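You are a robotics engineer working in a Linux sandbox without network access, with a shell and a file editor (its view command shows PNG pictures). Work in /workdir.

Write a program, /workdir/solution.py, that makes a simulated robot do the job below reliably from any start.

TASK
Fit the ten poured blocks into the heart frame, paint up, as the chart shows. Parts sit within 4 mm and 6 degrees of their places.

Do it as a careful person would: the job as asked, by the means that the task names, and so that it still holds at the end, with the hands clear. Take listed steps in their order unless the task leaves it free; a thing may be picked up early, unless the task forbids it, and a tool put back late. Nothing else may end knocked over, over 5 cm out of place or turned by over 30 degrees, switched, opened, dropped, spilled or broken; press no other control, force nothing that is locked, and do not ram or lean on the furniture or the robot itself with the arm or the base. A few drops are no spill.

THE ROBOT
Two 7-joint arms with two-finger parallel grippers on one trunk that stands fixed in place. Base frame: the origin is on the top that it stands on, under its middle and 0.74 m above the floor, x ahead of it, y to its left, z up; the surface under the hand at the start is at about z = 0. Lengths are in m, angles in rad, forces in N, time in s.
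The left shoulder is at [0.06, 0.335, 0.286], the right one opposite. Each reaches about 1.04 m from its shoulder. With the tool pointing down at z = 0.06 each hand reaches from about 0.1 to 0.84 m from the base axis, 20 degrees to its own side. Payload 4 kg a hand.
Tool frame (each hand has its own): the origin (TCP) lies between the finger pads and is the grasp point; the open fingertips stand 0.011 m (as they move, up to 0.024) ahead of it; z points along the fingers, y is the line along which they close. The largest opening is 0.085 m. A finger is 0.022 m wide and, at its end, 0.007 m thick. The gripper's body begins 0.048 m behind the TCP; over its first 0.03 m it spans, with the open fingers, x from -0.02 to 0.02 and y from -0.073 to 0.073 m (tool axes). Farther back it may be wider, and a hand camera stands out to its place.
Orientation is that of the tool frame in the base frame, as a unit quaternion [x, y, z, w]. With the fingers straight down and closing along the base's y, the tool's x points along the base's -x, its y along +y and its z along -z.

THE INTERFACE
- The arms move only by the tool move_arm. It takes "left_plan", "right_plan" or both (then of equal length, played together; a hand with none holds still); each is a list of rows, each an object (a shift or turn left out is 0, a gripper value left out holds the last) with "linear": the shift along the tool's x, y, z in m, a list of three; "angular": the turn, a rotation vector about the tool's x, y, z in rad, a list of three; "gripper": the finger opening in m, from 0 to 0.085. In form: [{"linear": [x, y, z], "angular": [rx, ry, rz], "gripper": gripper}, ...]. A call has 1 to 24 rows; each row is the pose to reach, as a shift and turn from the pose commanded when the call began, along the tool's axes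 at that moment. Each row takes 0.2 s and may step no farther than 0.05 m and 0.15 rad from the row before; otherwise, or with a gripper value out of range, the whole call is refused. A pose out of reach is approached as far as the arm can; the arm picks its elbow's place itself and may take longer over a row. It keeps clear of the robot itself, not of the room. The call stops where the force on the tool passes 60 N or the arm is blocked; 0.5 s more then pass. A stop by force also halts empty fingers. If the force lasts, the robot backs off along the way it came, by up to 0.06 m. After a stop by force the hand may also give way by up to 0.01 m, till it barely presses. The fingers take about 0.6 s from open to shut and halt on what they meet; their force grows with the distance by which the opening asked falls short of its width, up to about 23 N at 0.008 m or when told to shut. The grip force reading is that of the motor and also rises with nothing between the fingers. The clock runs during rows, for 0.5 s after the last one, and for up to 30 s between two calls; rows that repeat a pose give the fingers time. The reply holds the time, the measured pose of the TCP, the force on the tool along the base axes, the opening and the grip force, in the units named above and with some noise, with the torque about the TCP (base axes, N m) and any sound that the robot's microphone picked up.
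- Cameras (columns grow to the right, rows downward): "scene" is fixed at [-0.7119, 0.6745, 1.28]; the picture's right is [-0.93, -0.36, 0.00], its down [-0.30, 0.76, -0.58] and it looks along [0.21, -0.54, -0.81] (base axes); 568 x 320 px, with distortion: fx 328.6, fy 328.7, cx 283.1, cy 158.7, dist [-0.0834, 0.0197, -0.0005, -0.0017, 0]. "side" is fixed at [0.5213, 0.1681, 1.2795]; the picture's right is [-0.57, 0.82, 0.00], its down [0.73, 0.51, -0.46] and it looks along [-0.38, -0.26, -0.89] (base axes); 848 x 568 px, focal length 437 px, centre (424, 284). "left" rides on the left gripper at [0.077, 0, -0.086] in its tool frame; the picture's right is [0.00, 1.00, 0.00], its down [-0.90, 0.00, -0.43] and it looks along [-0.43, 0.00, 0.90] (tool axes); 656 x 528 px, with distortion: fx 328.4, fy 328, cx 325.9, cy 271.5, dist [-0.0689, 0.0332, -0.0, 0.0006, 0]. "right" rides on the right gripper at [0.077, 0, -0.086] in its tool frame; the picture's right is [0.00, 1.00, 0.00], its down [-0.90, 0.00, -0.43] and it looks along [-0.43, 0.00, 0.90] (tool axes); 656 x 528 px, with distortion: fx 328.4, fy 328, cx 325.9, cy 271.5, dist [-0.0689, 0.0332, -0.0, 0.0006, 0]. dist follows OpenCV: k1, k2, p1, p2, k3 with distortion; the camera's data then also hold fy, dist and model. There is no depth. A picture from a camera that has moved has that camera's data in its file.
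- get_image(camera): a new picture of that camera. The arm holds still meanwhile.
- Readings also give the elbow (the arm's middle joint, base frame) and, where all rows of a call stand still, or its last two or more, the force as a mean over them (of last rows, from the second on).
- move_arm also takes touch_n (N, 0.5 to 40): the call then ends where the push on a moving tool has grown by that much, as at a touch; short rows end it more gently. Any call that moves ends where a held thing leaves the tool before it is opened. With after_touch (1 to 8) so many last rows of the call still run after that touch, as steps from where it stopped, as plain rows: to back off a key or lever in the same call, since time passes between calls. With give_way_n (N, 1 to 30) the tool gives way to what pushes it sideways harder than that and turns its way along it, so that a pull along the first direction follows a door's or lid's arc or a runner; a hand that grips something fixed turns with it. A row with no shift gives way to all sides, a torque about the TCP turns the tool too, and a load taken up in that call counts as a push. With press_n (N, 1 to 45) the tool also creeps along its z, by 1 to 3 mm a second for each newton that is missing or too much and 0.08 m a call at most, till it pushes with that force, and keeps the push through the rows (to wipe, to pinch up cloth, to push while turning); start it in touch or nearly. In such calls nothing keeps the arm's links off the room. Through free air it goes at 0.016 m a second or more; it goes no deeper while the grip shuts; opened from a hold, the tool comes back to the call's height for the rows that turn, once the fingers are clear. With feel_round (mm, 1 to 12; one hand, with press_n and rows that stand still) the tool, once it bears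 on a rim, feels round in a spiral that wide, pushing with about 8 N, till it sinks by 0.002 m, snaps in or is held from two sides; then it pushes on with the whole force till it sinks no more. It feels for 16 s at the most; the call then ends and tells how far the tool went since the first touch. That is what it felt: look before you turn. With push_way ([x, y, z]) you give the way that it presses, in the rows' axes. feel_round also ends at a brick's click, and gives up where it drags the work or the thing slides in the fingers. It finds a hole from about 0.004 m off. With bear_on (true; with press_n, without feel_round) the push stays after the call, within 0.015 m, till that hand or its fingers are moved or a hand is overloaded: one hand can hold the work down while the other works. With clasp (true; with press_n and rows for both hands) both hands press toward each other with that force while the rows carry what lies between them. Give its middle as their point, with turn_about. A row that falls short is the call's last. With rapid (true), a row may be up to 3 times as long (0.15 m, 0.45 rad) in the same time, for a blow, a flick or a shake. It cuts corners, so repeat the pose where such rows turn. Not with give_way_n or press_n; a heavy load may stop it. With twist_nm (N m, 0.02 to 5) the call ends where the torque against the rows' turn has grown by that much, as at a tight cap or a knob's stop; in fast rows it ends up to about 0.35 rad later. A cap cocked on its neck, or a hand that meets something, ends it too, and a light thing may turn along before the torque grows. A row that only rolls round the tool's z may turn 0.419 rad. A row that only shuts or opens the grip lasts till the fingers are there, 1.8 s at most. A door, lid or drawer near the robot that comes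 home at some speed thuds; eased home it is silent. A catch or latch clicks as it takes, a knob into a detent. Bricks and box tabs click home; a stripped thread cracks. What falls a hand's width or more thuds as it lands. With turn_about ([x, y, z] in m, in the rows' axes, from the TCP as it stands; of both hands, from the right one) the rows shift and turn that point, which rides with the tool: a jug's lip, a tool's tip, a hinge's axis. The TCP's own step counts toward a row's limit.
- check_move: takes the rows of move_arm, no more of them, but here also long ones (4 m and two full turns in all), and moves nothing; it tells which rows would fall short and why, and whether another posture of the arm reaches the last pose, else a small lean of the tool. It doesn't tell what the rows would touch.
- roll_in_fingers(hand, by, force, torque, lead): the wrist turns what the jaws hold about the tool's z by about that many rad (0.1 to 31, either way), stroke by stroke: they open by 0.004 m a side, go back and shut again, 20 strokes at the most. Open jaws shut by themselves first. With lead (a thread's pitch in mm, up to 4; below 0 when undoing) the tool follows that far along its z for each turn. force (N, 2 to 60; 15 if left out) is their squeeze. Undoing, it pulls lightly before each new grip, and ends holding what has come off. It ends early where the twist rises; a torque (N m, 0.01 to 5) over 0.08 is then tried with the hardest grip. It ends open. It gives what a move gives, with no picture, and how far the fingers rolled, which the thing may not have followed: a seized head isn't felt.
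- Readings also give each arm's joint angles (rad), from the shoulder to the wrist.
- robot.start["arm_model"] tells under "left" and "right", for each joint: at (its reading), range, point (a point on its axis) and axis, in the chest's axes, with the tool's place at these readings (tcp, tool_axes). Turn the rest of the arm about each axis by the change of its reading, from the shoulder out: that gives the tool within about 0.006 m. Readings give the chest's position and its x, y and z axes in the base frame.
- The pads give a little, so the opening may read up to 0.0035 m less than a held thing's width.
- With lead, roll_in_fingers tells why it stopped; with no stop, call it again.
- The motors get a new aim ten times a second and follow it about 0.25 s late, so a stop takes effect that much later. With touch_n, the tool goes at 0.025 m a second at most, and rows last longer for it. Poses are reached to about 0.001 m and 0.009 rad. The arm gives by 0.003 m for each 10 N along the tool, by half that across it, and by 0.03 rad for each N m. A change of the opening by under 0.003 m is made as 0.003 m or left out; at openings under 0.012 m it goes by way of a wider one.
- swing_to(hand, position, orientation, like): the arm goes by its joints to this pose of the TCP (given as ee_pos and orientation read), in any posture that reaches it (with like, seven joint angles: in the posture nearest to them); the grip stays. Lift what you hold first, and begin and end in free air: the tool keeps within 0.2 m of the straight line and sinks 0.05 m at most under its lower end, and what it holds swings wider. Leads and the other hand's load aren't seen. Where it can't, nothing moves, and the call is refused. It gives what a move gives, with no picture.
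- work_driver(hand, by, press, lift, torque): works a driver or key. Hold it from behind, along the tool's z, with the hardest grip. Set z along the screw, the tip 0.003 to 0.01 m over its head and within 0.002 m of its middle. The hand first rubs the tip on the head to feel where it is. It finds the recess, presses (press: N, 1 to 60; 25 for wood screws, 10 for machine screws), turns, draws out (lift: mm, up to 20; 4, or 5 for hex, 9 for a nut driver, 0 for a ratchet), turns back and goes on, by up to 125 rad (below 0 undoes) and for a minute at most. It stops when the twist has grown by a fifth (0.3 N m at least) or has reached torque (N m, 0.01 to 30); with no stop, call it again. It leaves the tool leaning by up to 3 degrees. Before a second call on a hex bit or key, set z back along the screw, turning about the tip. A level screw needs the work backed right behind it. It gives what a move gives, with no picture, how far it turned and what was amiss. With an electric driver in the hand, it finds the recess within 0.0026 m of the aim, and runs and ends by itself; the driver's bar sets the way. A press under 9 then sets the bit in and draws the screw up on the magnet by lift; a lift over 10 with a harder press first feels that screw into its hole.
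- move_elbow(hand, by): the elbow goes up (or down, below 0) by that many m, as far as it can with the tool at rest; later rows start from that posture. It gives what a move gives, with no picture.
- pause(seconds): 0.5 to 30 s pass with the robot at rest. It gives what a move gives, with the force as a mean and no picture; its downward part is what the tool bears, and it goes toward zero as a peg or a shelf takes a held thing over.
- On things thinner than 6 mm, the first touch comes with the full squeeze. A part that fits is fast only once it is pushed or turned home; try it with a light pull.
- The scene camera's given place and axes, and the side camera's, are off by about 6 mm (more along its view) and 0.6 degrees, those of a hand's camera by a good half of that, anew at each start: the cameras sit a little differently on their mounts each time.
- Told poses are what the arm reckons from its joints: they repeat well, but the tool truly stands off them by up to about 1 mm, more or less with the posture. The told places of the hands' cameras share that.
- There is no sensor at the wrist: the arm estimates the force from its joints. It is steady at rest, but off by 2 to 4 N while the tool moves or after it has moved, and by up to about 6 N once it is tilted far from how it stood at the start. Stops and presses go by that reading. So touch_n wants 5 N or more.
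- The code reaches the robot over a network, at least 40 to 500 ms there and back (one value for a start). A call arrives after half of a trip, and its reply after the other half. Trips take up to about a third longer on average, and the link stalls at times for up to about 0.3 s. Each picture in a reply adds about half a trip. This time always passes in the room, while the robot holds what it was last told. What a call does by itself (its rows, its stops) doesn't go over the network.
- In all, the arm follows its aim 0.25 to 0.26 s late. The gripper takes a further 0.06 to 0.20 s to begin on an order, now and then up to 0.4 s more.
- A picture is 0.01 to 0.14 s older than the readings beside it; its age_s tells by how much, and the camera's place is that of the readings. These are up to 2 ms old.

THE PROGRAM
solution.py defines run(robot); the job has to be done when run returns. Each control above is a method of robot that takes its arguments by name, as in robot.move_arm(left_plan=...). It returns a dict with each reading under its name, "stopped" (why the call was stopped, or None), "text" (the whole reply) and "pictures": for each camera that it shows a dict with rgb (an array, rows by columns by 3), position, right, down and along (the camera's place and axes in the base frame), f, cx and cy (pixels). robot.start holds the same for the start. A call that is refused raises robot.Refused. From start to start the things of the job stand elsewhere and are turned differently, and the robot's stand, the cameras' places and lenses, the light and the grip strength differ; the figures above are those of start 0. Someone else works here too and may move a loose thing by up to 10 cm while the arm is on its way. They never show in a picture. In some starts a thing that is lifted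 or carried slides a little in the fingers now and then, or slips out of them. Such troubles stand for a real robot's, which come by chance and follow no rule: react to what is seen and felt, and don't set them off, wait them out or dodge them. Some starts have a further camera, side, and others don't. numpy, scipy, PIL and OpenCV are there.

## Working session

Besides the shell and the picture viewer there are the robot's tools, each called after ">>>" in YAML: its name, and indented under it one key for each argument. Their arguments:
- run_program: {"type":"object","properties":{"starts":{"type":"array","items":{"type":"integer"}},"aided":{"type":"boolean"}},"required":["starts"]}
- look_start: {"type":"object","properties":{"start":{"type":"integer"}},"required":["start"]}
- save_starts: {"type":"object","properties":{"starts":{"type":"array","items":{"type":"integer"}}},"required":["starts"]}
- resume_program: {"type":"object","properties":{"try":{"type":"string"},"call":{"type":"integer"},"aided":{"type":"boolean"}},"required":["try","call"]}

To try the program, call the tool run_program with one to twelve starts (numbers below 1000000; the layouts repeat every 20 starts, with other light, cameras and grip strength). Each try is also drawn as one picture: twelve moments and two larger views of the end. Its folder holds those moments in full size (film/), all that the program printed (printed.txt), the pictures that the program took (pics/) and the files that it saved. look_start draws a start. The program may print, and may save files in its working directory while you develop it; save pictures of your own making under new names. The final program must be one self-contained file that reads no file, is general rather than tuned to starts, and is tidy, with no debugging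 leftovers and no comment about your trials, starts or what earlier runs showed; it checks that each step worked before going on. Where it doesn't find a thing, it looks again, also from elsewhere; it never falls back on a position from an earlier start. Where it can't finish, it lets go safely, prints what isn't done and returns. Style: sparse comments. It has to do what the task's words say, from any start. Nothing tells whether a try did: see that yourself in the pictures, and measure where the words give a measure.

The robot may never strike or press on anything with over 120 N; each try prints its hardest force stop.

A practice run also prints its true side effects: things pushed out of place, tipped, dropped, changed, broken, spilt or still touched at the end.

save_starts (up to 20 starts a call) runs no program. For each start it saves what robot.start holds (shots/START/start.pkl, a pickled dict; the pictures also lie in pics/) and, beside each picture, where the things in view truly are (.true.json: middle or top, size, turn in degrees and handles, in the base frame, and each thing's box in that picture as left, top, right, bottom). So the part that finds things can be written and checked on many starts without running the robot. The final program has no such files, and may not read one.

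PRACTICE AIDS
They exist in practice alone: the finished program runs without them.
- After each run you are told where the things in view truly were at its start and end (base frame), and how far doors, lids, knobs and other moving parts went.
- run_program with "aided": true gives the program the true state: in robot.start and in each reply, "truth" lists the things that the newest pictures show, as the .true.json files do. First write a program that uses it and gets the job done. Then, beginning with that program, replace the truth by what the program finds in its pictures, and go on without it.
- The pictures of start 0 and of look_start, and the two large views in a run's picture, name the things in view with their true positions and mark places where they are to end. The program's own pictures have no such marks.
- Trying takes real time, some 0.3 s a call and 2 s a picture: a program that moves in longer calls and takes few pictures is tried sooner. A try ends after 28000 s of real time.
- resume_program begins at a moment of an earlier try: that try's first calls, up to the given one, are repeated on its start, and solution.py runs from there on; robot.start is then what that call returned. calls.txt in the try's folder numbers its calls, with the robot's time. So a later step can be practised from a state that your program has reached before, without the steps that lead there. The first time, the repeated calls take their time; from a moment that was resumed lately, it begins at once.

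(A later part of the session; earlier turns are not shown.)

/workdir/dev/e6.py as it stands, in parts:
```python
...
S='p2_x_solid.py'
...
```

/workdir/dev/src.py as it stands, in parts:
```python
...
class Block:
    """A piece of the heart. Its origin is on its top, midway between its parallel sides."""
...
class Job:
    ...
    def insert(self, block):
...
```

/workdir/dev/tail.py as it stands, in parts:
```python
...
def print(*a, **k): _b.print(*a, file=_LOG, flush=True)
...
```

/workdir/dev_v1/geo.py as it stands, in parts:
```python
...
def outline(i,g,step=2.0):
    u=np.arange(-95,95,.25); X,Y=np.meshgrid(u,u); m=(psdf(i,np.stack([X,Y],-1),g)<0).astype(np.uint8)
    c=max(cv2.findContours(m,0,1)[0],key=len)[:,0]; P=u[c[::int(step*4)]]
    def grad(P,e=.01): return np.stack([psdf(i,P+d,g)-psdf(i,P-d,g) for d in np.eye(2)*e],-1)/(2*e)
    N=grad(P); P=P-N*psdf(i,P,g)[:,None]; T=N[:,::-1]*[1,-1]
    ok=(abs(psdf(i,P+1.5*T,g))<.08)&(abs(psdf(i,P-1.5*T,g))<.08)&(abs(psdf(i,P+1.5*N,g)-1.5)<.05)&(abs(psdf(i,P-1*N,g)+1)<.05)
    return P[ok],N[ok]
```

```bash
cd /workdir && sed -n 1400,1889p solution.py
```

```text
    def examine(self, block, spot, attempt):
        """Looks at a spot from all round, for a block that may have fallen over."""
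        arm = self.arms_for(np.r_[spot[:2], 0.16])[attempt % 3 == 2]
        self.use(arm)
        if not arm.calibrated:
            self.calibrate(arm)
        arm.grip(0.085)
        views = []
        for winding in np.array([2.1, 0.5, -1.0, -2.5]) * (-1) ** attempt:
            seen_before = block.pose is not None
            with suppress(Setback):
                views.append(self.look_at(spot, 0.165, winding, arm, 0.05))
            if seen_before and block.pose is not None:
                return
        if len(views) > 1:
            self.scene.find_fallen(views, spot, block)

    def searches(self, block):
        """The steps of a search: where the block was last, then at unknown things, then everywhere."""
        scene = self.scene
        last = self.arm.stance[:3] if block.last_seen is None else block.last_seen

        def unknown(radius):
            spots = [s for s in scene.strangers if norm(s - scene.frame[:3, 3]) < WORK_RADIUS]
            return sorted((s for s in spots if norm(s - last) < radius), key=lambda spot: norm(spot - last))

        if block.last_seen is not None:
            yield partial(self.look_at, last, 0.2)
            yield partial(self.examine, block, (unknown(0.22) + [last])[0], 0)
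        yield from (partial(self.look_at, spot, 0.17) for spot in unknown(2)[:6])
        yield from (partial(self.look_at, spot, 0.3, 0.0) for spot in LOOKOUTS)
        for attempt in (1, 2):
            spots = unknown(2)[:4] + [last] * (block.last_seen is not None)
            yield from (partial(self.examine, block, spot, attempt) for spot in spots)

    def find_block(self, block):
        for search in self.searches(block):
            with suppress(Setback):
                search()
            if block.pose is not None:
                return
        raise Setback("the block is nowhere to be seen")

    def calibrate(self, arm):
        """Finds how the arm's camera sits, by looking at the frame from three sides."""
        scene = self.scene
        for attempt in range(3):
            sightings = []
            start = (1.9 - 0.4 * attempt) * np.sign(arm.winding(arm.stance) + 1e-6)
            for height, winding in ((0.22, start), (0.15, 0), (0.19, -start)):
                view = self.look_at(scene.frame[:3, 3], height + 0.025 * attempt, winding, arm)
                fit = best_fit(fit_frame(view, scene.frame, scene.mask(view), 10, rough) for rough in (False, True))
                if fit.score > 0.7 - 0.05 * attempt and fit.seen > 0.4:
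                    sightings.append((view.tool, inv(view.pose) @ fit.pose))
                    mount, error = fit_mount(arm.told_mount, sightings)
                    if error < 0.8 * MM:
                        arm.mount, arm.calibrated = mount, len(sightings) == 3
            if arm.calibrated:
                self.look(arm)
                return
            self.find_frame()
        raise Setback("the camera could not be calibrated")

    # Choosing a grasp

    def cost_at(self, arm, stance, opening, points, needed):
        strain = arm.strain(stance)
        if np.isinf(strain):
            return strain
        gap = hand_gap(stance, opening, points)
        return strain + 150 * max(needed + 0.006 - gap, 0) if gap > needed else np.inf

    def detour(self, arm, stance):
        return 0.8 * (arm is not self.arm) + 0.05 * abs(stance[3] - arm.stance[3])

    def grasps(self, block, T, kinds=(0,), leans=(0,), shifts=(0,), depths=(GRIP_DEPTH,)):
        """The ways to take a block that lies at T by these kinds of pinch, best first."""
        points = self.scene.obstacles(block)
        points = points[norm(points - T[:3, 3], axis=1) < 0.42]
        found = {}
        for kind, lean, shift, depth in itertools.product(kinds, leans, shifts, depths):
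            pinch, by_edges = block.pinches[kind], kind > 1
            if abs(T[2, :3] @ pinch.across) > (0.4 if by_edges else 0.75) or by_edges and (lean or shift):
                continue
            poses = enumerate(block.pinch_poses(T[2, :3], pinch, lean, shift, depth))
            for (flip, tool), arm in itertools.product(poses, self.arms):
                stance = arm.unwound(stance_for(T, inv(tool)))
                key = arm, kind, lean, shift, flip, depth > GRIP_DEPTH
                if key in found or np.isinf(self.cost_at(arm, stance, pinch.width, points, 0)):
                    continue
                cost, spare = min((self.cost_at(arm, stance, pinch.width + spare, points, 0.5 * MM)
                                   + 40 * (SPARE - spare), spare) for spare in (SPARE, 9 * MM))
                cost += arm.strain(backed(stance, HOVER)) / 2 + self.detour(arm, stance)
                cost += 2 * abs(lean) + 60 * abs(shift) + 2 * by_edges
                cost += np.interp(depth, DEPTHS[::-1], (2.1, 1.4, 0.3, 0))
                if np.isfinite(cost):
                    held = inv(tool_at(stance)) @ T
                    found[key] = Grasp(cost, arm, flip, stance, pinch.width, pinch.width + spare, held)
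        return sorted(found.values(), key=lambda grasp: grasp.cost)

    def direct_plans(self, block, T):
        """Pairs of a grasp and the stance at which it puts the block in its place, best first."""
        plans = []
        for grasp in self.grasps(block, T) if tilt_of(T) < 0.1 else []:
            goal = grasp.arm.unwound(stance_for(self.scene.frame @ block.home, grasp.held))
            cost = self.cost_at(grasp.arm, goal, WIDTH + SPARE, self.scene.fixed, 0.006)
            cost += 0.1 * abs(goal[3] - grasp.stance[3])
            if np.isfinite(cost):
                plans.append((grasp._replace(cost=grasp.cost + cost), goal))
        return sorted(plans, key=lambda plan: plan[0].cost)

    def free_spots(self, arm, block, held, start, landing):
        """The landing, moved to free spots of the table, nearest first and each time turned another way."""
        scene = self.scene
        points = scene.obstacles(block)
        spots = grid(np.arange(0.14, 0.52, 0.025), scene.frame[1, 3] + np.arange(-0.35, 0.36, 0.025)).reshape(-1, 2)
        radius = norm(np.vstack([block.corners(landing.release), block.corners(landing.rest)])[:, :2], axis=1).max()
        room = cKDTree(points[:, :2]).query(spots)[0] - radius
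        for spot in block.awkward_spots[-3:]:
            room[norm(spots - spot, axis=1) < 0.05] = 0
        spots, room = spots[room > 0.012], room[room > 0.012]
        detour = norm(spots - start[:2], axis=1) + 0.5 * norm(spots - scene.frame[:2, 3], axis=1)
        detour += 8 * np.maximum(0.04 - room, 0)
        outward = (spots - arm.shoulder[:2]) / norm(spots - arm.shoulder[:2], axis=1)[:, None]
        tool = landing.release @ inv(held)
        turns = wrap(np.arange(8) * np.pi / 4)
        yaws = start[3] + turns - stance_of(tool)[3]
        leans = [outward @ apply(pose(yaw=yaw), tool[:3, 2])[:2] - 0.3 * norm(tool[:2, 2]) for yaw in yaws]
        costs = [detour + 0.03 * abs(turn) + 0.3 * np.abs(lean) for turn, lean in zip(turns, leans)]
        offered = set()
        for turn, k in zip(*np.unravel_index(np.argsort(costs, axis=None)[:600], np.shape(costs))):
            if turn in offered:
                continue
            release, rest = (pose((*spots[k], 0), yaws[turn]) @ T for T in (landing.release, landing.rest))
            if self.cost_at(arm, arm.unwound(stance_for(release, held)), landing.opening, points, 1 * MM) < 1.6:
                if tilt_of(rest) > 0.1 or any(grasp.cost < 2 for grasp, _ in self.direct_plans(block, rest)):
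                    offered.add(turn)
                    yield landing._replace(release=release, rest=rest)

    def plans(self, block, aside=False):
        """Grasps with their goals: in the frame if it can be, else paint up on the table, else on a side."""
        T = self.scene.resting(block, block.pose)
        direct = [] if aside else self.direct_plans(block, T)
        direct.sort(key=lambda plan: plan[0].cost + block.grasps_tried[plan[0].arm, plan[0].flip])
        for grasp, goal in direct:
            if grasp.cost < 4:
                yield grasp, goal, None
        block.awkward_spots.append(T[:2, 3])
        # From an end face a block can be turned paint up in one go; from the other sides it has to tip.
        effort = {0: 0} | {face: 5 + 3 * abs(block.normals[face, 0]) for face in block.sides if tilt_of(T) > 0.6}
        lying_on = block.face_toward(-T[2, :3])
        grasps = self.grasps(block, T, range(4), LEANS, (0, 0.008, -0.008), DEPTHS)[:200]
        options = []
        for grasp, face in itertools.product(grasps, effort):
            landing = landing_on(face, block, grasp.held, grasp.width)
            if landing:
                repeats = block.turn_overs[lying_on, face] + (0 < face == lying_on)
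                options.append((grasp.cost + landing.risk + effort[face] + 4 * repeats, grasp, landing, face))
        for _, grasp, landing, face in sorted(options, key=lambda option: option[0])[:30]:
            for spot in itertools.islice(self.free_spots(grasp.arm, block, grasp.held, grasp.stance, landing), 2):
                yield grasp, grasp.arm.unwound(stance_for(spot.release, grasp.held)), spot
        for grasp, goal in direct:
            yield grasp, goal, None

    def carrying(self, stance, block, held):
        """The stance, lifted till the block's foot is above all other blocks."""
        tops = [TALL] + [b.pose[2, 3] for b in self.scene.standing(block)]
        foot = block.corners(tool_at(stance) @ held)[:, 2].min()
        return raised(stance, max(max(tops) + 10 * MM - foot, 0))

    def feasible(self, block, grasp, goal):
        arm = grasp.arm
        hover = backed(grasp.stance, HOVER)
        up, over = (self.carrying(stance, block, grasp.held) for stance in (grasp.stance, goal))
        there = self.way_to(arm, hover, grasp.opening)
        back = self.route(arm, up, over, grasp.width, (block, grasp.held))
        return bool(there and back) and arm.reaches([*there, grasp.stance, up, *back, goal])

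    # Handling a block

    def measure_held(self, view):
        """Finds the held block's pose anew, in case it has slid in the fingers."""
        block, tool = self.scene.held, self.arm.tool
        if self.arm.opening < 0.01:
            raise Setback("the block has slipped out of the fingers")
        prior = tool @ self.held
        fit = fit_paint(view, block, prior, GRIPPED, view.free)
        moved = abs((inv(prior) @ fit.pose)[1, 3]) > 0.6 * MM
        if moved or fit.score < 0.95:
            starts = [prior @ pose((0, 0, z), roll=roll) for z in (0, -3 * MM, -6 * MM) for roll in (0, -0.2, 0.2)]
            slid = best_fit(fit_paint(view, block, prior, SLID, view.free, start) for start in starts)
            if moved or slid.score > fit.score + 0.03:
                fit = slid
        self.held_seen = fit.score > 0.75
        if self.held_seen:
            self.held = inv(tool) @ fit.pose
        block.pose = tool @ self.held

    def approach(self, block, grasp):
        """Goes over the block; gives the grasp's stance for the block as it is seen from there."""
        arm, scene, stance = grasp.arm, self.scene, grasp.stance
        level = scene.level(block)
        for _ in range(4):
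            self.travel(arm, backed(stance, HOVER), grasp.opening)
            self.look(arm)
            if block.pose is None or level and block not in scene.measured:
                scene.lose(block)
                raise Setback("the block is not where it was")
            planned, stance = stance, arm.onward(stance_for(scene.resting(block, block.pose), grasp.held))
            if apart(stance, planned) > 0.02 or hand_gap(stance, grasp.opening, scene.obstacles(block)) < -1 * MM:
                raise Setback("the block has been moved")
            if apart(stance, planned) < 0.01:
                break
        return stance

    def pick(self, block, grasp):
        arm, scene = grasp.arm, self.scene
        stance = self.approach(block, grasp)
        untouched = arm.follow([backed(stance, HOVER - 0.01), stance], 0.005, touch_n=8)
        if untouched and apart(arm.stance, stance) > 2 * MM:
            arm.follow([stance], 0.002, touch_n=6)
        if apart(arm.stance, stance) > 2.5 * MM:
            scene.lose(block)
            raise Setback("the fingers met something on the way down")
        arm.grip(0.0)
        if abs(arm.opening - grasp.width + 1 * MM) > 3.5 * MM:
            arm.grip(grasp.opening)
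            scene.lose(block)
            raise Setback("the fingers did not close on the block's faces")
        block.pose = expected = arm.tool @ grasp.held
        if scene.level(block):
            self.look(arm)
        block.pose = expected if block.pose is None else block.pose
        scene.held, self.held, self.width = block, inv(arm.tool) @ block.pose, grasp.width
        if not arm.follow([self.carrying(arm.stance, block, self.held)], 0.015):
            raise Setback("the lift was cut short")

    def release(self, opening, rest=None):
        """Lets the held block go and draws the fingers off it; rest is where it is to tip to."""
        arm, block = self.arm, self.scene.held
        block.pose = arm.tool @ self.held if rest is None else rest
        arm.grip(opening)
        self.scene.held = None
        arm.follow([backed(arm.stance, way) for way in (0.004, 0.012, 0.06)], 0.025 if rest is None else 0.006)
        if rest is None:
            self.look(arm)
        else:
            arm.follow([raised(arm.stance, 0.07)])
            self.scene.lose(block)

    def set_down(self, block, landing):
        arm = self.arm
        self.travel(arm, self.carrying(arm.unwound(stance_for(landing.release, self.held)), block, self.held))
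        self.look(arm)
        if load_gap(block, landing.release, self.scene.obstacles(block)) < 0.003:
            raise Setback("the spot is not free")
        goal = arm.onward(stance_for(landing.release, self.held))
        if arm.follow([raised(goal, 0.008)], 0.005, touch_n=8):
            arm.follow([raised(goal, -1.2 * MM)], 0.0015, touch_n=6)
        self.release(landing.opening, landing.rest if tilt_of(landing.release) > 0.01 else None)

    def aim(self, block, offset, rise=0.0):
        """The stance that brings the held block to this offset from its place."""
        T = self.scene.frame @ pose((*offset, rise)) @ block.home
        return stance_for(levelled(T, T[2, 3]), self.held)

    def line_up(self, block):
        """Brings the block over its way in, as seen with the frame in one picture."""
        arm, scene = self.arm, self.scene
        self.travel(arm, self.carrying(arm.unwound(self.aim(block, scene.entry(block)[0])), block, self.held))
        for _ in range(7):
            self.look(arm)
            if not scene.frame_seen:
                self.find_frame(arm)
            offset, room = scene.entry(block)
            goal = arm.onward(self.aim(block, offset))
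            if room < 0.2 * MM:
                raise Setback("there is no room for the block")
            depth = scene.frame[2, 3] + block.home[2, 3] - hand_height(goal, WIDTH)
            if not self.held_seen or abs(goal[4]) > 0.2 or depth > MEDIUM - LOW + 0.3 * MM:
                raise Setback("the block sits badly in the fingers")
            tops = [FRAME_TOP] + [b.pose[2, 3] for b in scene.in_frame(block) if abs(b.strip - block.strip) < 2]
            hover = raised(goal, max(tops) - (FRAME_TOP - RECESS) + 5 * MM)
            error = np.abs(arm.stance - hover) * [1, 1, 0.05, 0.05, 0.03, 0.02]
            if norm(error) < max(0.4 * room, 0.7 * MM):
                return [hover, goal]
            if norm(error) > 0.012:
                self.travel(arm, self.carrying(arm.unwound(goal), block, self.held))
                continue
            way = [raised(hover, max(arm.stance[2] - hover[2] - 4 * MM, 0)), hover]
            if room > 2.4 * MM and norm(error) < 0.005:
                return [*way, goal]
            if not arm.follow(way, 0.008):
                raise Setback("the move was cut short")
        raise Setback("the block could not be lined up")

    def insert(self, block):
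        arm, scene = self.arm, self.scene
        for _ in range(3):
            *way, goal = self.line_up(block)
            arm.follow([*way, raised(goal, 1.0 * MM)], 0.0028, touch_n=6)
            self.look(arm)
            if arm.stance[2] < self.aim(block, (0, 0))[2] + 4 * MM:
                break
            arm.follow([self.carrying(arm.stance, block, self.held)], 0.008)
        else:
            block.misfits += 1
            raise Setback("the block does not go in")
        seat = arm.onward(self.aim(block, scene.seat(block)))
        arm.follow([raised(seat, 0.8 * MM), raised(seat, -0.5 * MM)], 0.0015, touch_n=10)
        self.release(WIDTH + SPARE)
        if not scene.placed(block):
            raise Setback("the block is not in its place")

    def drag(self, block, shift):
        """Presses the shut fingers on a block and draws it along by this shift."""
        scene = self.scene
        T = scene.resting(block, block.pose)
        face = block.face_toward(T[2, :3])
        touch = apply(T, block.centre) + [0, 0, block.radii[face] / (block.normals[face] @ T[2, :3]) + finger_reach(0)]
        points = scene.obstacles(block)
        options = []
        for arm, turn in itertools.product(self.arms, np.arange(8) * np.pi / 4):
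            stance = arm.unwound(np.r_[touch, yaw_of(T) + turn, 0, 0])
            cost = sum(self.cost_at(arm, s, 0, points, 0.5 * MM) for s in (stance, shifted(stance, shift)))
            options.append((cost + self.detour(arm, stance), arm, stance))
        cost, arm, stance = min(options, key=lambda option: option[0])
        if np.isinf(cost):
            raise Setback("the fingers cannot get at the block")
        self.use(arm)
        if not arm.calibrated:
            return self.calibrate(arm)
        self.travel(arm, raised(stance, HOVER), 0.0)
        arm.follow([raised(stance, 0.008)], 0.005, touch_n=8)
        arm.follow([raised(stance, -0.005)], 0.001, touch_n=5)
        arm.follow([shifted(arm.stance, shift)], 0.002, press_n=6)
        arm.follow([raised(arm.stance, dz) for dz in (0.004, 0.06)], 0.025)
        arm.grip(WIDTH + SPARE)
        block.pose = pose(shift) @ T
        self.look(arm)
        if block not in scene.measured:
            scene.lose(block)

    def can_grip(self, block, T):
        return bool(self.grasps(block, T, range(4), (0, 0.45, -0.45), (0,), DEPTHS[1:3]))

    def free_up(self, block, freeing):
        """Draws a block that cannot be gripped to where it can be, takes away what hems it in, or stirs it."""
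        scene = self.scene
        T = scene.resting(block, block.pose)
        points = scene.obstacles(block)
        points = points[points[:, 2] > block.corners(T)[:, 2].min() + 3 * MM]
        least = min(block.gap(T, points), 0) - 1 * MM
        for length, turn in itertools.product((0.008, 0.014, 0.022, 0.032), np.arange(16) * np.pi / 8):
            shift = apply(pose(yaw=yaw_of(scene.frame) + turn), [length, 0])
            if (all(block.gap(pose(shift * part) @ T, points) > least for part in (0.35, 0.7, 1))
                    and self.can_grip(block, pose(0.85 * shift) @ T)):
                return self.drag(block, shift)
        pinch = min(block.pinches, key=lambda pinch: abs(T[2, :3] @ pinch.across))
        stance = stance_of(T @ next(block.pinch_poses(T[2, :3], pinch, 0, 0, GRIP_DEPTH)))
        gaps = {b: hand_gap(stance, pinch.width + SPARE, apply(b.pose, b.shell))
                for b in scene.standing(block) if b not in freeing}
        hemming = [b for b in sorted(gaps, key=gaps.get) if gaps[b] < 2 * MM]
        hemming = [b for b in hemming if self.can_grip(b, scene.resting(b, b.pose))] or hemming * scene.level(block)
        if hemming and len(freeing) < 2:
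            return self.advance(hemming[0], (*freeing, block))
        self.drag(block, apply(pose(yaw=yaw_of(T) + len(block.awkward_spots) * np.pi / 2), [0.012, 0]))

    def make_room(self, block):
        """Draws the neighbour that stands most in the way back to its place, and a little beyond."""
        scene = self.scene
        outline = apply(scene.frame @ block.home, block.rim)
        other = min(scene.in_frame(block), key=lambda b: outside(b.outline, apply(inv(b.pose), outline)[:, :2]).min())
        away = np.sign(other.home[:2, 3] - block.home[:2, 3]) * [1, other.strip == block.strip]
        shift = apply(scene.frame @ other.home, away * 1.8 * MM) - other.pose[:3, 3]
        self.drag(other, shift * [1, 1, 0])

    def advance(self, block, freeing=()):
        """Takes one step toward having the block in its place, or out of the way of the ones it hems in."""
        scene = self.scene
        if block.pose is None:
            return self.find_block(block)
        others = scene.in_frame(block)
        if others and not freeing and all(scene.placed(b) for b in scene.in_frame()):
            if block.misfits > 1 or scene.entry(block)[1] < 0.35 * MM:
                block.misfits = 0
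                return self.make_room(block)
        for grasp, goal, landing in self.plans(block, bool(freeing)):
            self.use(grasp.arm)
            if not grasp.arm.calibrated:
                return self.calibrate(grasp.arm)
            if self.feasible(block, grasp, goal):
                lying_on = block.face_toward(-block.pose[2, :3])
                block.grasps_tried[grasp.arm, grasp.flip] += landing is None
                self.pick(block, grasp)
                if landing is None:
                    return self.insert(block)
                block.turn_overs[lying_on, block.face_toward(-landing.rest[2, :3])] += 1
                return self.set_down(block, landing)
        self.free_up(block, freeing)

    def put_aside(self, block):
        arm = self.arm
        arm.follow([self.carrying(arm.stance, block, self.held)], 0.01)
        arm.straighten()
        landings = filter(None, (landing_on(face, block, self.held, self.width) for face in (0, *block.sides, 1)))
        spots = (spot for landing in landings for spot in self.free_spots(arm, block, self.held, arm.stance, landing))
        for spot in itertools.islice(spots, 3):
            with suppress(Setback):
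                return self.set_down(block, spot)
            if arm.opening < 0.01:
                return
        arm.follow([raised(arm.stance, -block.corners(arm.tool @ self.held)[:, 2].min())], 0.002, touch_n=6)
        self.release(self.width + 8 * MM, arm.tool @ self.held)

    def recover(self):
        """Leaves the hand empty and in free air, with whatever it held lying on the table."""
        arm, scene = self.arm, self.scene
        if scene.held:
            arm.grip(0.0)
        if scene.held and arm.opening > 0.01:
            self.put_aside(scene.held)
        if scene.held:
            scene.held.pose = arm.tool @ self.held
            scene.lose(scene.held)
            scene.held = None
        arm.follow([backed(arm.stance, 0.02), raised(arm.stance, max(0.15 - arm.stance[2], 0.02))], 0.02)
        arm.grip(WIDTH + SPARE)
        self.look(arm)

    def next_block(self):
        """The chart's order is low, medium, tall; a strip is filled from the lobes down."""
        left = [b for b in self.scene.blocks if not self.scene.placed(b)]
        strays = [b for b in left if b.last_seen is not None and b.pose is None or b in self.scene.in_frame()]
        if strays:
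            return max(strays, key=lambda b: np.inf if b.pose is None else b.corners(b.pose)[:, 2].max())
        ready = [b for k, b in enumerate(left)
                 if b.height == left[0].height and all(a.strip != b.strip for a in left[:k])]

        def effort(block):
            plans = [] if block.pose is None else self.direct_plans(block, self.scene.resting(block, block.pose))
            return plans[0][0].cost if plans else 10

        return min(ready, key=effort, default=None)

    def confirm(self):
        """Measures all blocks anew from above; one that is not seen in its place counts as lost."""
        scene, seen = self.scene, set()
        arm = self.arm if self.arm.calibrated else None
        for winding in (None, 1.6, -1.6):
            self.look_at(scene.frame[:3, 3], 0.17, winding, arm)
            seen |= scene.measured
            if len(seen) == len(scene.blocks):
                break
        for block in set(scene.blocks) - seen:
            scene.lose(block)
        return all(scene.placed(block) for block in scene.blocks)

    def work(self):
        self.survey()
        if self.scene.frame is None:
            self.find_frame()
        steps = Counter()
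        while max(steps.values(), default=0) < 20:
            block = self.next_block()
            steps[block] += 1
            try:
                if block is not None:
                    self.advance(block)
                elif self.confirm():
                    return
            except Setback as setback:
                print(f"{block.name if block else 'last check'}: {setback}")
                self.recover()

    def withdraw(self):
        for arm in self.arms:
            arm.follow([raised(arm.stance, max(0.3 - arm.stance[2], 0))], 0.03)


def run(robot):
    job = Job(robot)
    try:
        job.work()
    except Setback as reason:
        print("Stopped:", reason)
    job.withdraw()
    left = [b.name for b in job.scene.blocks if job.scene.frame is None or not job.scene.placed(b)]
    print("Not done: " + ", ".join(left) if left else "All ten blocks are in their places.")
```

>>> run_program:
  starts: [30,31,32,33,34,35,36,37,38,39]

```text
start 30: the program ran to its end; ended at 424 s after 243 calls; force stops 0; side effects: none; picture: runs/020_start30/film.png
truly, at the start (base frame, m): heart frame middle [0.387, -0.201, 0.015], turned -87.0 degrees; low poured block middle [0.397, -0.378, 0.01], turned -105.0 degrees; medium poured block middle [0.216, 0.053, 0.016], turned 127.0 degrees; medium poured block middle [0.47, -0.464, 0.016], turned -83.0 degrees; medium poured block middle [0.368, 0.039, 0.016], turned -174.0 degrees; tall poured block middle [0.145, -0.504, 0.021], turned 24.0 degrees; tall poured block middle [0.19, -0.239, 0.021], turned -11.0 degrees; medium poured block middle [0.317, -0.504, 0.016], turned 46.0 degrees; medium poured block middle [0.231, -0.059, 0.016], turned 164.0 degrees; medium poured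 block middle [0.276, -0.409, 0.016], turned 47.0 degrees; low poured block middle [0.444, 0.012, 0.01], turned -177.0 degrees; heart chart middle [0.63, -0.209, 0.133], turned -91.0 degrees; steel stopper middle [0.475, -0.756, 0.04], turned -90.0 degrees
truly, at the end (base frame, m): heart frame middle [0.387, -0.201, 0.015], turned -87.0 degrees; low poured block middle [0.409, -0.127, 0.03], turned -88.0 degrees; medium poured block middle [0.356, -0.165, 0.036], turned -87.0 degrees; medium poured block middle [0.407, -0.163, 0.036], turned -87.0 degrees; medium poured block middle [0.445, -0.161, 0.036], turned -87.0 degrees; tall poured block middle [0.353, -0.203, 0.041], turned -87.0 degrees; tall poured block middle [0.425, -0.2, 0.041], turned -87.0 degrees; medium poured block middle [0.36, -0.239, 0.036], turned -87.0 degrees; medium poured block middle [0.406, -0.237, 0.036], turned -87.0 degrees; medium poured block middle [0.445, -0.235, 0.036], turned -87.0 degrees; low poured block middle [0.416, -0.272, 0.03], turned -87.0 degrees; heart chart middle [0.63, -0.209, 0.133], turned -91.0 degrees
All ten blocks are in their places.

start 31: the program ran to its end; ended at 584 s after 271 calls; force stops 0; side effects: none; picture: runs/020_start31/film.png
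truly, at the start (base frame, m): heart frame middle [0.384, -0.079, 0.015], turned -90.0 degrees; low poured block middle [0.466, -0.308, 0.01], turned -28.0 degrees; medium poured block middle [0.153, 0.136, 0.016], turned 4.0 degrees; medium poured block middle [0.153, -0.283, 0.016], turned -158.0 degrees; medium poured block middle [0.367, 0.089, 0.016], turned 68.0 degrees; tall poured block middle [0.351, -0.307, 0.021], turned 73.0 degrees; tall poured block middle [0.197, -0.121, 0.021], turned -174.0 degrees; medium poured block middle [0.241, -0.389, 0.016], turned -9.0 degrees; medium poured block middle [0.196, -0.034, 0.016], turned 64.0 degrees; medium poured block middle [0.254, -0.27, 0.016], turned 56.0 degrees; low poured block middle [0.426, 0.202, 0.01], turned -19.0 degrees; heart chart middle [0.633, -0.092, 0.133], turned -90.0 degrees
truly, at the end (base frame, m): heart frame middle [0.384, -0.079, 0.015], turned -90.0 degrees; low poured block middle [0.409, -0.006, 0.03], turned -89.0 degrees; medium poured block middle [0.355, -0.042, 0.036], turned -90.0 degrees; medium poured block middle [0.406, -0.042, 0.036], turned -90.0 degrees; medium poured block middle [0.443, -0.041, 0.036], turned -89.0 degrees; tall poured block middle [0.349, -0.079, 0.041], turned -89.0 degrees; tall poured block middle [0.421, -0.079, 0.041], turned -90.0 degrees; medium poured block middle [0.355, -0.116, 0.036], turned -90.0 degrees; medium poured block middle [0.4, -0.116, 0.036], turned -89.0 degrees; medium poured block middle [0.44, -0.115, 0.036], turned -90.0 degrees; low poured block middle [0.41, -0.151, 0.03], turned -89.0 degrees; heart chart middle [0.633, -0.092, 0.133], turned -90.0 degrees
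middle right medium block: the move was cut short
All ten blocks are in their places.

start 32: the program ran to its end; ended at 418 s after 241 calls; force stops 0; side effects: none; picture: runs/020_start32/film.png
truly, at the start (base frame, m): heart frame middle [0.374, -0.228, 0.015], turned -93.0 degrees; low poured block middle [0.572, -0.508, 0.01], turned 31.0 degrees; medium poured block middle [0.403, 0.177, 0.016], turned 119.0 degrees; medium poured block middle [0.224, -0.453, 0.016], turned -139.0 degrees; medium poured block middle [0.168, -0.038, 0.016], turned -118.0 degrees; tall poured block middle [0.424, -0.418, 0.021], turned 76.0 degrees; tall poured block middle [0.188, -0.169, 0.021], turned 8.0 degrees; medium poured block middle [0.21, -0.357, 0.016], turned 23.0 degrees; medium poured block middle [0.45, 0.065, 0.016], turned -164.0 degrees; medium poured block middle [0.293, -0.413, 0.016], turned -173.0 degrees; low poured block middle [0.327, -0.062, 0.01], turned 85.0 degrees; heart chart middle [0.631, -0.211, 0.133], turned -89.0 degrees
truly, at the end (base frame, m): heart frame middle [0.374, -0.228, 0.015], turned -93.0 degrees; low poured block middle [0.403, -0.157, 0.03], turned -93.0 degrees; medium poured block middle [0.347, -0.19, 0.036], turned -93.0 degrees; medium poured block middle [0.398, -0.192, 0.036], turned -93.0 degrees; medium poured block middle [0.436, -0.195, 0.036], turned -93.0 degrees; tall poured block middle [0.34, -0.226, 0.041], turned -93.0 degrees; tall poured block middle [0.411, -0.231, 0.041], turned -93.0 degrees; medium poured block middle [0.342, -0.263, 0.036], turned -94.0 degrees; medium poured block middle [0.388, -0.266, 0.036], turned -92.0 degrees; medium poured block middle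 [0.428, -0.268, 0.036], turned -93.0 degrees; low poured block middle [0.396, -0.302, 0.03], turned -93.0 degrees; heart chart middle [0.631, -0.211, 0.133], turned -89.0 degrees
All ten blocks are in their places.

start 33: the program ran to its end; ended at 431 s after 271 calls; force stops 0; side effects: none; picture: runs/020_start33/film.png
truly, at the start (base frame, m): heart frame middle [0.383, -0.136, 0.015], turned 5.0 degrees; low poured block middle [0.552, -0.423, 0.01], turned -86.0 degrees; medium poured block middle [0.215, 0.184, 0.016], turned -40.0 degrees; medium poured block middle [0.283, -0.376, 0.016], turned 92.0 degrees; medium poured block middle [0.304, 0.084, 0.016], turned 86.0 degrees; tall poured block middle [0.184, -0.362, 0.021], turned 32.0 degrees; tall poured block middle [0.204, -0.117, 0.021], turned -179.0 degrees; medium poured block middle [0.103, -0.133, 0.016], turned -41.0 degrees; medium poured block middle [0.551, 0.145, 0.016], turned -82.0 degrees; medium poured block middle [0.297, -0.295, 0.016], turned -138.0 degrees; low poured block middle [0.462, 0.094, 0.01], turned -15.0 degrees; heart chart middle [0.627, -0.113, 0.133], turned -91.0 degrees
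truly, at the end (base frame, m): heart frame middle [0.383, -0.136, 0.015], turned 5.0 degrees; low poured block middle [0.308, -0.116, 0.03], turned 5.0 degrees; medium poured block middle [0.348, -0.168, 0.036], turned 5.0 degrees; medium poured block middle [0.343, -0.117, 0.036], turned 4.0 degrees; medium poured block middle [0.341, -0.079, 0.036], turned 5.0 degrees; tall poured block middle [0.386, -0.171, 0.041], turned 5.0 degrees; tall poured block middle [0.379, -0.098, 0.041], turned 5.0 degrees; medium poured block middle [0.422, -0.162, 0.036], turned 5.0 degrees; medium poured block middle [0.418, -0.116, 0.036], turned 6.0 degrees; medium poured block middle [0.414, -0.076, 0.036], turned 5.0 degrees; low poured block middle [0.452, -0.103, 0.03], turned 6.0 degrees; heart chart middle [0.627, -0.113, 0.133], turned -91.0 degrees
lower right medium block: the lift was cut short
lower right medium block: the move was cut short
All ten blocks are in their places.

start 34: the program ran to its end; ended at 390 s after 245 calls; force stops 0; side effects: none; picture: runs/020_start34/film.png
truly, at the start (base frame, m): heart frame middle [0.268, -0.148, 0.015], turned -88.0 degrees; low poured block middle [0.346, -0.492, 0.01], turned 76.0 degrees; medium poured block middle [0.153, 0.148, 0.016], turned -153.0 degrees; medium poured block middle [0.493, -0.406, 0.016], turned 155.0 degrees; medium poured block middle [0.189, 0.008, 0.016], turned -78.0 degrees; tall poured block middle [0.282, -0.388, 0.021], turned 122.0 degrees; tall poured block middle [0.283, 0.078, 0.021], turned -99.0 degrees; medium poured block middle [0.029, -0.2, 0.016], turned -76.0 degrees; medium poured block middle [0.384, 0.234, 0.016], turned -33.0 degrees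; medium poured block middle [0.392, -0.414, 0.016], turned -90.0 degrees; low poured block middle [0.435, 0.14, 0.01], turned 77.0 degrees; heart chart middle [0.511, -0.133, 0.133], turned -90.0 degrees
truly, at the end (base frame, m): heart frame middle [0.268, -0.148, 0.015], turned -88.0 degrees; low poured block middle [0.291, -0.074, 0.03], turned -88.0 degrees; medium poured block middle [0.238, -0.112, 0.036], turned -88.0 degrees; medium poured block middle [0.289, -0.11, 0.036], turned -89.0 degrees; medium poured block middle [0.326, -0.108, 0.036], turned -88.0 degrees; tall poured block middle [0.235, -0.15, 0.041], turned -88.0 degrees; tall poured block middle [0.306, -0.146, 0.041], turned -87.0 degrees; medium poured block middle [0.241, -0.186, 0.036], turned -88.0 degrees; medium poured block middle [0.287, -0.184, 0.036], turned -86.0 degrees; medium poured block middle [0.327, -0.182, 0.036], turned -88.0 degrees; low poured block middle [0.297, -0.219, 0.03], turned -87.0 degrees; heart chart middle [0.511, -0.133, 0.133], turned -90.0 degrees
All ten blocks are in their places.

start 35: the program ran to its end; ended at 418 s after 242 calls; force stops 0; side effects: none; picture: runs/020_start35/film.png
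truly, at the start (base frame, m): heart frame middle [0.368, -0.1, 0.015], turned -90.0 degrees; low poured block middle [0.174, -0.247, 0.01], turned -164.0 degrees; medium poured block middle [0.176, 0.156, 0.016], turned -137.0 degrees; medium poured block middle [0.259, -0.35, 0.016], turned -11.0 degrees; medium poured block middle [0.247, 0.07, 0.016], turned -101.0 degrees; tall poured block middle [0.18, -0.125, 0.021], turned 28.0 degrees; tall poured block middle [0.424, 0.201, 0.021], turned 102.0 degrees; medium poured block middle [0.334, -0.256, 0.016], turned -67.0 degrees; medium poured block middle [0.163, 0.063, 0.016], turned -5.0 degrees; medium poured block middle [0.454, -0.303, 0.016], turned -150.0 degrees; low poured block middle [0.437, 0.095, 0.01], turned -142.0 degrees; heart chart middle [0.612, -0.106, 0.133], turned -88.0 degrees
truly, at the end (base frame, m): heart frame middle [0.368, -0.1, 0.015], turned -90.0 degrees; low poured block middle [0.393, -0.028, 0.03], turned -90.0 degrees; medium poured block middle [0.338, -0.064, 0.036], turned -90.0 degrees; medium poured block middle [0.389, -0.063, 0.036], turned -90.0 degrees; medium poured block middle [0.427, -0.063, 0.036], turned -90.0 degrees; tall poured block middle [0.333, -0.1, 0.041], turned -90.0 degrees; tall poured block middle [0.406, -0.1, 0.041], turned -90.0 degrees; medium poured block middle [0.339, -0.137, 0.036], turned -90.0 degrees; medium poured block middle [0.385, -0.137, 0.036], turned -89.0 degrees; medium poured block middle [0.425, -0.136, 0.036], turned -90.0 degrees; low poured block middle [0.393, -0.173, 0.03], turned -90.0 degrees; heart chart middle [0.612, -0.106, 0.133], turned -88.0 degrees; yellow collar middle [0.268, -0.66, 0.006], turned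 -90.0 degrees; steel stopper middle [0.411, -0.656, 0.04], turned -90.0 degrees; purple collar middle [0.333, -0.655, 0.006], turned -90.0 degrees; red collar middle [0.278, -0.725, 0.006], turned -90.0 degrees
upper left medium block: the fingers did not close on the block's faces
All ten blocks are in their places.

start 36: the program ran to its end; ended at 338 s after 233 calls; force stops 0; side effects: none; picture: runs/020_start36/film.png
truly, at the start (base frame, m): heart frame middle [0.354, -0.175, 0.015], turned -83.0 degrees; low poured block middle [0.379, -0.511, 0.01], turned -65.0 degrees; medium poured block middle [0.234, 0.167, 0.016], turned -108.0 degrees; medium poured block middle [0.222, -0.516, 0.016], turned 112.0 degrees; medium poured block middle [0.298, 0.001, 0.016], turned 79.0 degrees; tall poured block middle [0.196, -0.367, 0.021], turned 140.0 degrees; tall poured block middle [0.112, 0.038, 0.021], turned -141.0 degrees; medium poured block middle [0.175, -0.137, 0.016], turned -137.0 degrees; medium poured block middle [0.358, 0.138, 0.016], turned -126.0 degrees; medium poured block middle [0.297, -0.424, 0.016], turned -101.0 degrees; low poured block middle [0.502, 0.137, 0.01], turned -97.0 degrees; heart chart middle [0.582, -0.15, 0.133], turned -90.0 degrees
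truly, at the end (base frame, m): heart frame middle [0.354, -0.175, 0.015], turned -83.0 degrees; low poured block middle [0.37, -0.1, 0.03], turned -83.0 degrees; medium poured block middle [0.321, -0.142, 0.036], turned -83.0 degrees; medium poured block middle [0.371, -0.136, 0.036], turned -84.0 degrees; medium poured block middle [0.408, -0.131, 0.036], turned -83.0 degrees; tall poured block middle [0.32, -0.178, 0.041], turned -84.0 degrees; tall poured block middle [0.392, -0.171, 0.041], turned -83.0 degrees; medium poured block middle [0.328, -0.215, 0.036], turned -83.0 degrees; medium poured block middle [0.375, -0.21, 0.036], turned -83.0 degrees; medium poured block middle [0.414, -0.206, 0.036], turned -83.0 degrees; low poured block middle [0.388, -0.244, 0.03], turned -83.0 degrees; heart chart middle [0.582, -0.15, 0.133], turned -90.0 degrees
All ten blocks are in their places.

start 37: the program ran to its end; ended at 481 s after 261 calls; force stops 0; side effects: none; picture: runs/020_start37/film.png
truly, at the start (base frame, m): heart frame middle [0.308, -0.201, 0.015], turned 4.0 degrees; low poured block middle [0.472, -0.462, 0.01], turned 13.0 degrees; medium poured block middle [0.34, 0.108, 0.016], turned -151.0 degrees; medium poured block middle [0.302, -0.374, 0.016], turned 71.0 degrees; medium poured block middle [0.472, -0.032, 0.016], turned 60.0 degrees; tall poured block middle [0.362, -0.52, 0.021], turned 88.0 degrees; tall poured block middle [0.257, 0.044, 0.021], turned 9.0 degrees; medium poured block middle [0.254, -0.599, 0.016], turned -56.0 degrees; medium poured block middle [0.195, 0.192, 0.016], turned -52.0 degrees; medium poured block middle [0.197, -0.434, 0.016], turned 74.0 degrees; low poured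 block middle [0.566, 0.086, 0.01], turned -49.0 degrees; heart chart middle [0.623, -0.236, 0.133], turned -91.0 degrees
truly, at the end (base frame, m): heart frame middle [0.308, -0.201, 0.015], turned 4.0 degrees; low poured block middle [0.235, -0.18, 0.03], turned 4.0 degrees; medium poured block middle [0.273, -0.232, 0.036], turned 4.0 degrees; medium poured block middle [0.27, -0.181, 0.036], turned 3.0 degrees; medium poured block middle [0.268, -0.144, 0.036], turned 3.0 degrees; tall poured block middle [0.31, -0.235, 0.041], turned 3.0 degrees; tall poured block middle [0.306, -0.163, 0.041], turned 4.0 degrees; medium poured block middle [0.347, -0.228, 0.036], turned 4.0 degrees; medium poured block middle [0.344, -0.182, 0.036], turned 4.0 degrees; medium poured block middle [0.342, -0.143, 0.036], turned 4.0 degrees; low poured block middle [0.379, -0.171, 0.03], turned 4.0 degrees; heart chart middle [0.623, -0.236, 0.133], turned -91.0 degrees
left low block: the block is not where it was
All ten blocks are in their places.

start 38: the program ran to its end; ended at 381 s after 222 calls; force stops 0; side effects: none; picture: runs/020_start38/film.png
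truly, at the start (base frame, m): heart frame middle [0.405, -0.011, 0.015], turned 85.0 degrees; low poured block middle [0.483, -0.26, 0.01], turned 174.0 degrees; medium poured block middle [0.179, -0.029, 0.016], turned -49.0 degrees; medium poured block middle [0.37, -0.418, 0.016], turned -159.0 degrees; medium poured block middle [0.314, 0.144, 0.016], turned 94.0 degrees; tall poured block middle [0.194, -0.354, 0.021], turned -94.0 degrees; tall poured block middle [0.221, 0.099, 0.021], turned 24.0 degrees; medium poured block middle [0.175, -0.18, 0.016], turned -137.0 degrees; medium poured block middle [0.393, 0.308, 0.016], turned 180.0 degrees; medium poured block middle [0.378, -0.205, 0.016], turned 166.0 degrees; low poured block middle [0.279, 0.225, 0.01], turned -62.0 degrees; heart chart middle [0.632, 0.0, 0.133], turned -90.0 degrees
truly, at the end (base frame, m): heart frame middle [0.405, -0.011, 0.015], turned 85.0 degrees; low poured block middle [0.374, -0.08, 0.03], turned 85.0 degrees; medium poured block middle [0.43, -0.049, 0.036], turned 85.0 degrees; medium poured block middle [0.38, -0.045, 0.036], turned 84.0 degrees; medium poured block middle [0.342, -0.042, 0.036], turned 85.0 degrees; tall poured block middle [0.439, -0.013, 0.041], turned 85.0 degrees; tall poured block middle [0.367, -0.008, 0.041], turned 85.0 degrees; medium poured block middle [0.438, 0.023, 0.036], turned 85.0 degrees; medium poured block middle [0.392, 0.027, 0.036], turned 85.0 degrees; medium poured block middle [0.352, 0.031, 0.036], turned 85.0 degrees; low poured block middle [0.386, 0.064, 0.03], turned 84.0 degrees; heart chart middle [0.632, 0.0, 0.133], turned -90.0 degrees; yellow collar middle [0.268, -0.56, 0.006], turned -90.0 degrees;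 red collar middle [0.278, -0.625, 0.006], turned -90.0 degrees; steel stopper middle [0.411, -0.556, 0.04], turned -90.0 degrees; purple collar middle [0.333, -0.555, 0.006], turned -90.0 degrees
All ten blocks are in their places.

start 39: the program ran to its end; ended at 525 s after 290 calls; force stops 0; side effects: none; picture: runs/020_start39/film.png
truly, at the start (base frame, m): heart frame middle [0.321, -0.121, 0.015], turned -168.0 degrees; low poured block middle [0.516, -0.398, 0.01], turned 162.0 degrees; medium poured block middle [0.148, 0.103, 0.016], turned -146.0 degrees; medium poured block middle [0.174, -0.367, 0.016], turned 101.0 degrees; medium poured block middle [0.462, 0.267, 0.016], turned 41.0 degrees; tall poured block middle [0.36, -0.309, 0.021], turned -150.0 degrees; tall poured block middle [0.264, 0.084, 0.021], turned -19.0 degrees; medium poured block middle [0.259, -0.388, 0.016], turned 72.0 degrees; medium poured block middle [0.308, 0.242, 0.016], turned 29.0 degrees; medium poured block middle [0.181, -0.287, 0.016], turned -57.0 degrees; low poured block middle [0.411, 0.107, 0.01], turned -162.0 degrees; heart chart middle [0.582, -0.1, 0.133], turned -90.0 degrees
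truly, at the end (base frame, m): heart frame middle [0.321, -0.121, 0.015], turned -168.0 degrees; low poured block middle [0.398, -0.131, 0.03], turned -168.0 degrees; medium poured block middle [0.352, -0.086, 0.036], turned -169.0 degrees; medium poured block middle [0.362, -0.136, 0.036], turned -168.0 degrees; medium poured block middle [0.37, -0.172, 0.036], turned -168.0 degrees; tall poured block middle [0.314, -0.088, 0.041], turned -168.0 degrees; tall poured block middle [0.329, -0.158, 0.041], turned -168.0 degrees; medium poured block middle [0.279, -0.1, 0.036], turned -168.0 degrees; medium poured block middle [0.288, -0.145, 0.036], turned -167.0 degrees; medium poured block middle [0.297, -0.184, 0.036], turned -168.0 degrees; low poured block middle [0.256, -0.161, 0.03], turned -168.0 degrees; heart chart middle [0.582, -0.1, 0.133], turned -90.0 degrees
upper tall block: the block does not go in
All ten blocks are in their places.
```

```bash
cd /workdir && cat > dev/chk.py <<'EOF'
import sys, numpy as np
sys.path.insert(0,'/workdir/dev')
import src as S
B={b.name:b for b in (S.Block(*p) for p in S.PIECES)}
order=["left low block","lower left medium block","middle left medium block","upper left medium block","lower tall block","upper tall block","lower right medium block","middle right medium block","upper right medium block","right low block"]
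nom=np.array([B[n].home[:2,3]+(B[n].outline.min(0)+B[n].outline.max(0))/2 for n in order])*1000
for line in sys.stdin:
    v=line.split()
    if not v: continue
    s=v[0]; a=np.array(v[1:],float).reshape(-1,3)
    f=a[0]; t=np.radians(f[2]); R=np.array([[np.cos(t),-np.sin(t)],[np.sin(t),np.cos(t)]])
    loc=(a[1:,:2]-f[:2])@R
    d=np.linalg.norm(loc-nom,axis=1); dt=(a[1:,2]-f[2]+180)%360-180
    print(s,'max shift %.1f mm, max turn %d deg'%(d.max(),abs(dt).max()),np.round(d,1))
EOF
python3 dev/chk.py <<'EOF'
30 387 -201 -87 409 -127 -88 356 -165 -87 407 -163 -87 445 -161 -87 353 -203 -87 425 -200 -87 360 -239 -87 406 -237 -87 445 -235 -87 416 -272 -87
31 384 -79 -90 409 -6 -89 355 -42 -90 406 -42 -90 443 -41 -89 349 -79 -89 421 -79 -90 355 -116 -90 400 -116 -89 440 -115 -90 410 -151 -89
32 374 -228 -93 403 -157 -93 347 -190 -93 398 -192 -93 436 -195 -93 340 -226 -93 411 -231 -93 342 -263 -94 388 -266 -92 428 -268 -93 396 -302 -93
33 383 -136 5 308 -116 5 348 -168 5 343 -117 4 341 -79 5 386 -171 5 379 -98 5 422 -162 5 418 -116 6 414 -76 5 452 -103 6
34 268 -148 -88 291 -74 -88 238 -112 -88 289 -110 -89 326 -108 -88 235 -150 -88 306 -146 -87 241 -186 -88 287 -184 -86 327 -182 -88 297 -219 -87
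35 368 -100 -90 393 -28 -90 338 -64 -90 389 -63 -90 427 -63 -90 333 -100 -90 406 -100 -90 339 -137 -90 385 -137 -89 425 -136 -90 393 -173 -90
36 354 -175 -83 370 -100 -83 321 -142 -83 371 -136 -84 408 -131 -83 320 -178 -84 392 -171 -83 328 -215 -83 375 -210 -83 414 -206 -83 388 -244 -83
37 308 -201 4 235 -180 4 273 -232 4 270 -181 3 268 -144 3 310 -235 3 306 -163 4 347 -228 4 344 -182 4 342 -143 4 379 -171 4
38 405 -11 85 374 -80 85 430 -49 85 380 -45 84 342 -42 85 439 -13 85 367 -8 85 438 23 85 392 27 85 352 31 85 386 64 84
39 321 -121 -168 398 -131 -168 352 -86 -169 362 -136 -168 370 -172 -168 314 -88 -168 329 -158 -168 279 -100 -168 288 -145 -167 297 -184 -168 256 -161 -168
EOF
for s in 31 33 35 39; do echo == $s; ls runs/020_start$s | tr '\n' ' '; grep -n -i "stop\|left the\|thud\|slip" runs/020_start$s/calls.txt | cut -c1-260 | head -30; done
```

```text
30 max shift 2.0 mm, max turn 1 deg [1.5 1.9 1.4 1.8 0.3 1.5 1.6 2.  1.4 1. ]
31 max shift 2.3 mm, max turn 1 deg [1.6 1.3 1.5 2.3 1.2 0.1 1.8 1.4 0.5 0.9]
32 max shift 1.8 mm, max turn 1 deg [1.  0.9 1.8 1.6 0.3 1.1 0.9 1.6 1.5 1.5]
33 max shift 2.8 mm, max turn 1 deg [2.  2.  2.8 2.1 1.3 1.5 1.3 1.6 1.5 1.6]
34 max shift 2.4 mm, max turn 2 deg [1.8 1.4 1.9 2.3 1.1 1.3 2.4 2.4 2.1 1.3]
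35 max shift 2.0 mm, max turn 1 deg [0.7 0.8 1.3 1.3 1.2 1.1 1.8 2.  1.4 1.6]
36 max shift 2.4 mm, max turn 1 deg [1.1 1.2 1.  1.4 1.2 1.5 0.9 1.9 2.4 1.2]
37 max shift 2.3 mm, max turn 1 deg [0.7 1.6 1.6 1.  0.5 1.3 1.5 1.8 2.3 1.6]
38 max shift 1.7 mm, max turn 1 deg [0.4 1.  0.8 1.5 1.  1.3 1.1 1.3 1.7 1.7]
39 max shift 2.4 mm, max turn 1 deg [1.9 2.4 2.4 2.1 0.1 1.  1.4 1.9 1.3 0.6]
== 31
calls.txt film film.png pics printed.txt solution.py == 33
calls.txt film film.png pics printed.txt solution.py == 35
calls.txt film film.png pics printed.txt solution.py == 39
calls.txt film film.png pics printed.txt solution.py 
```

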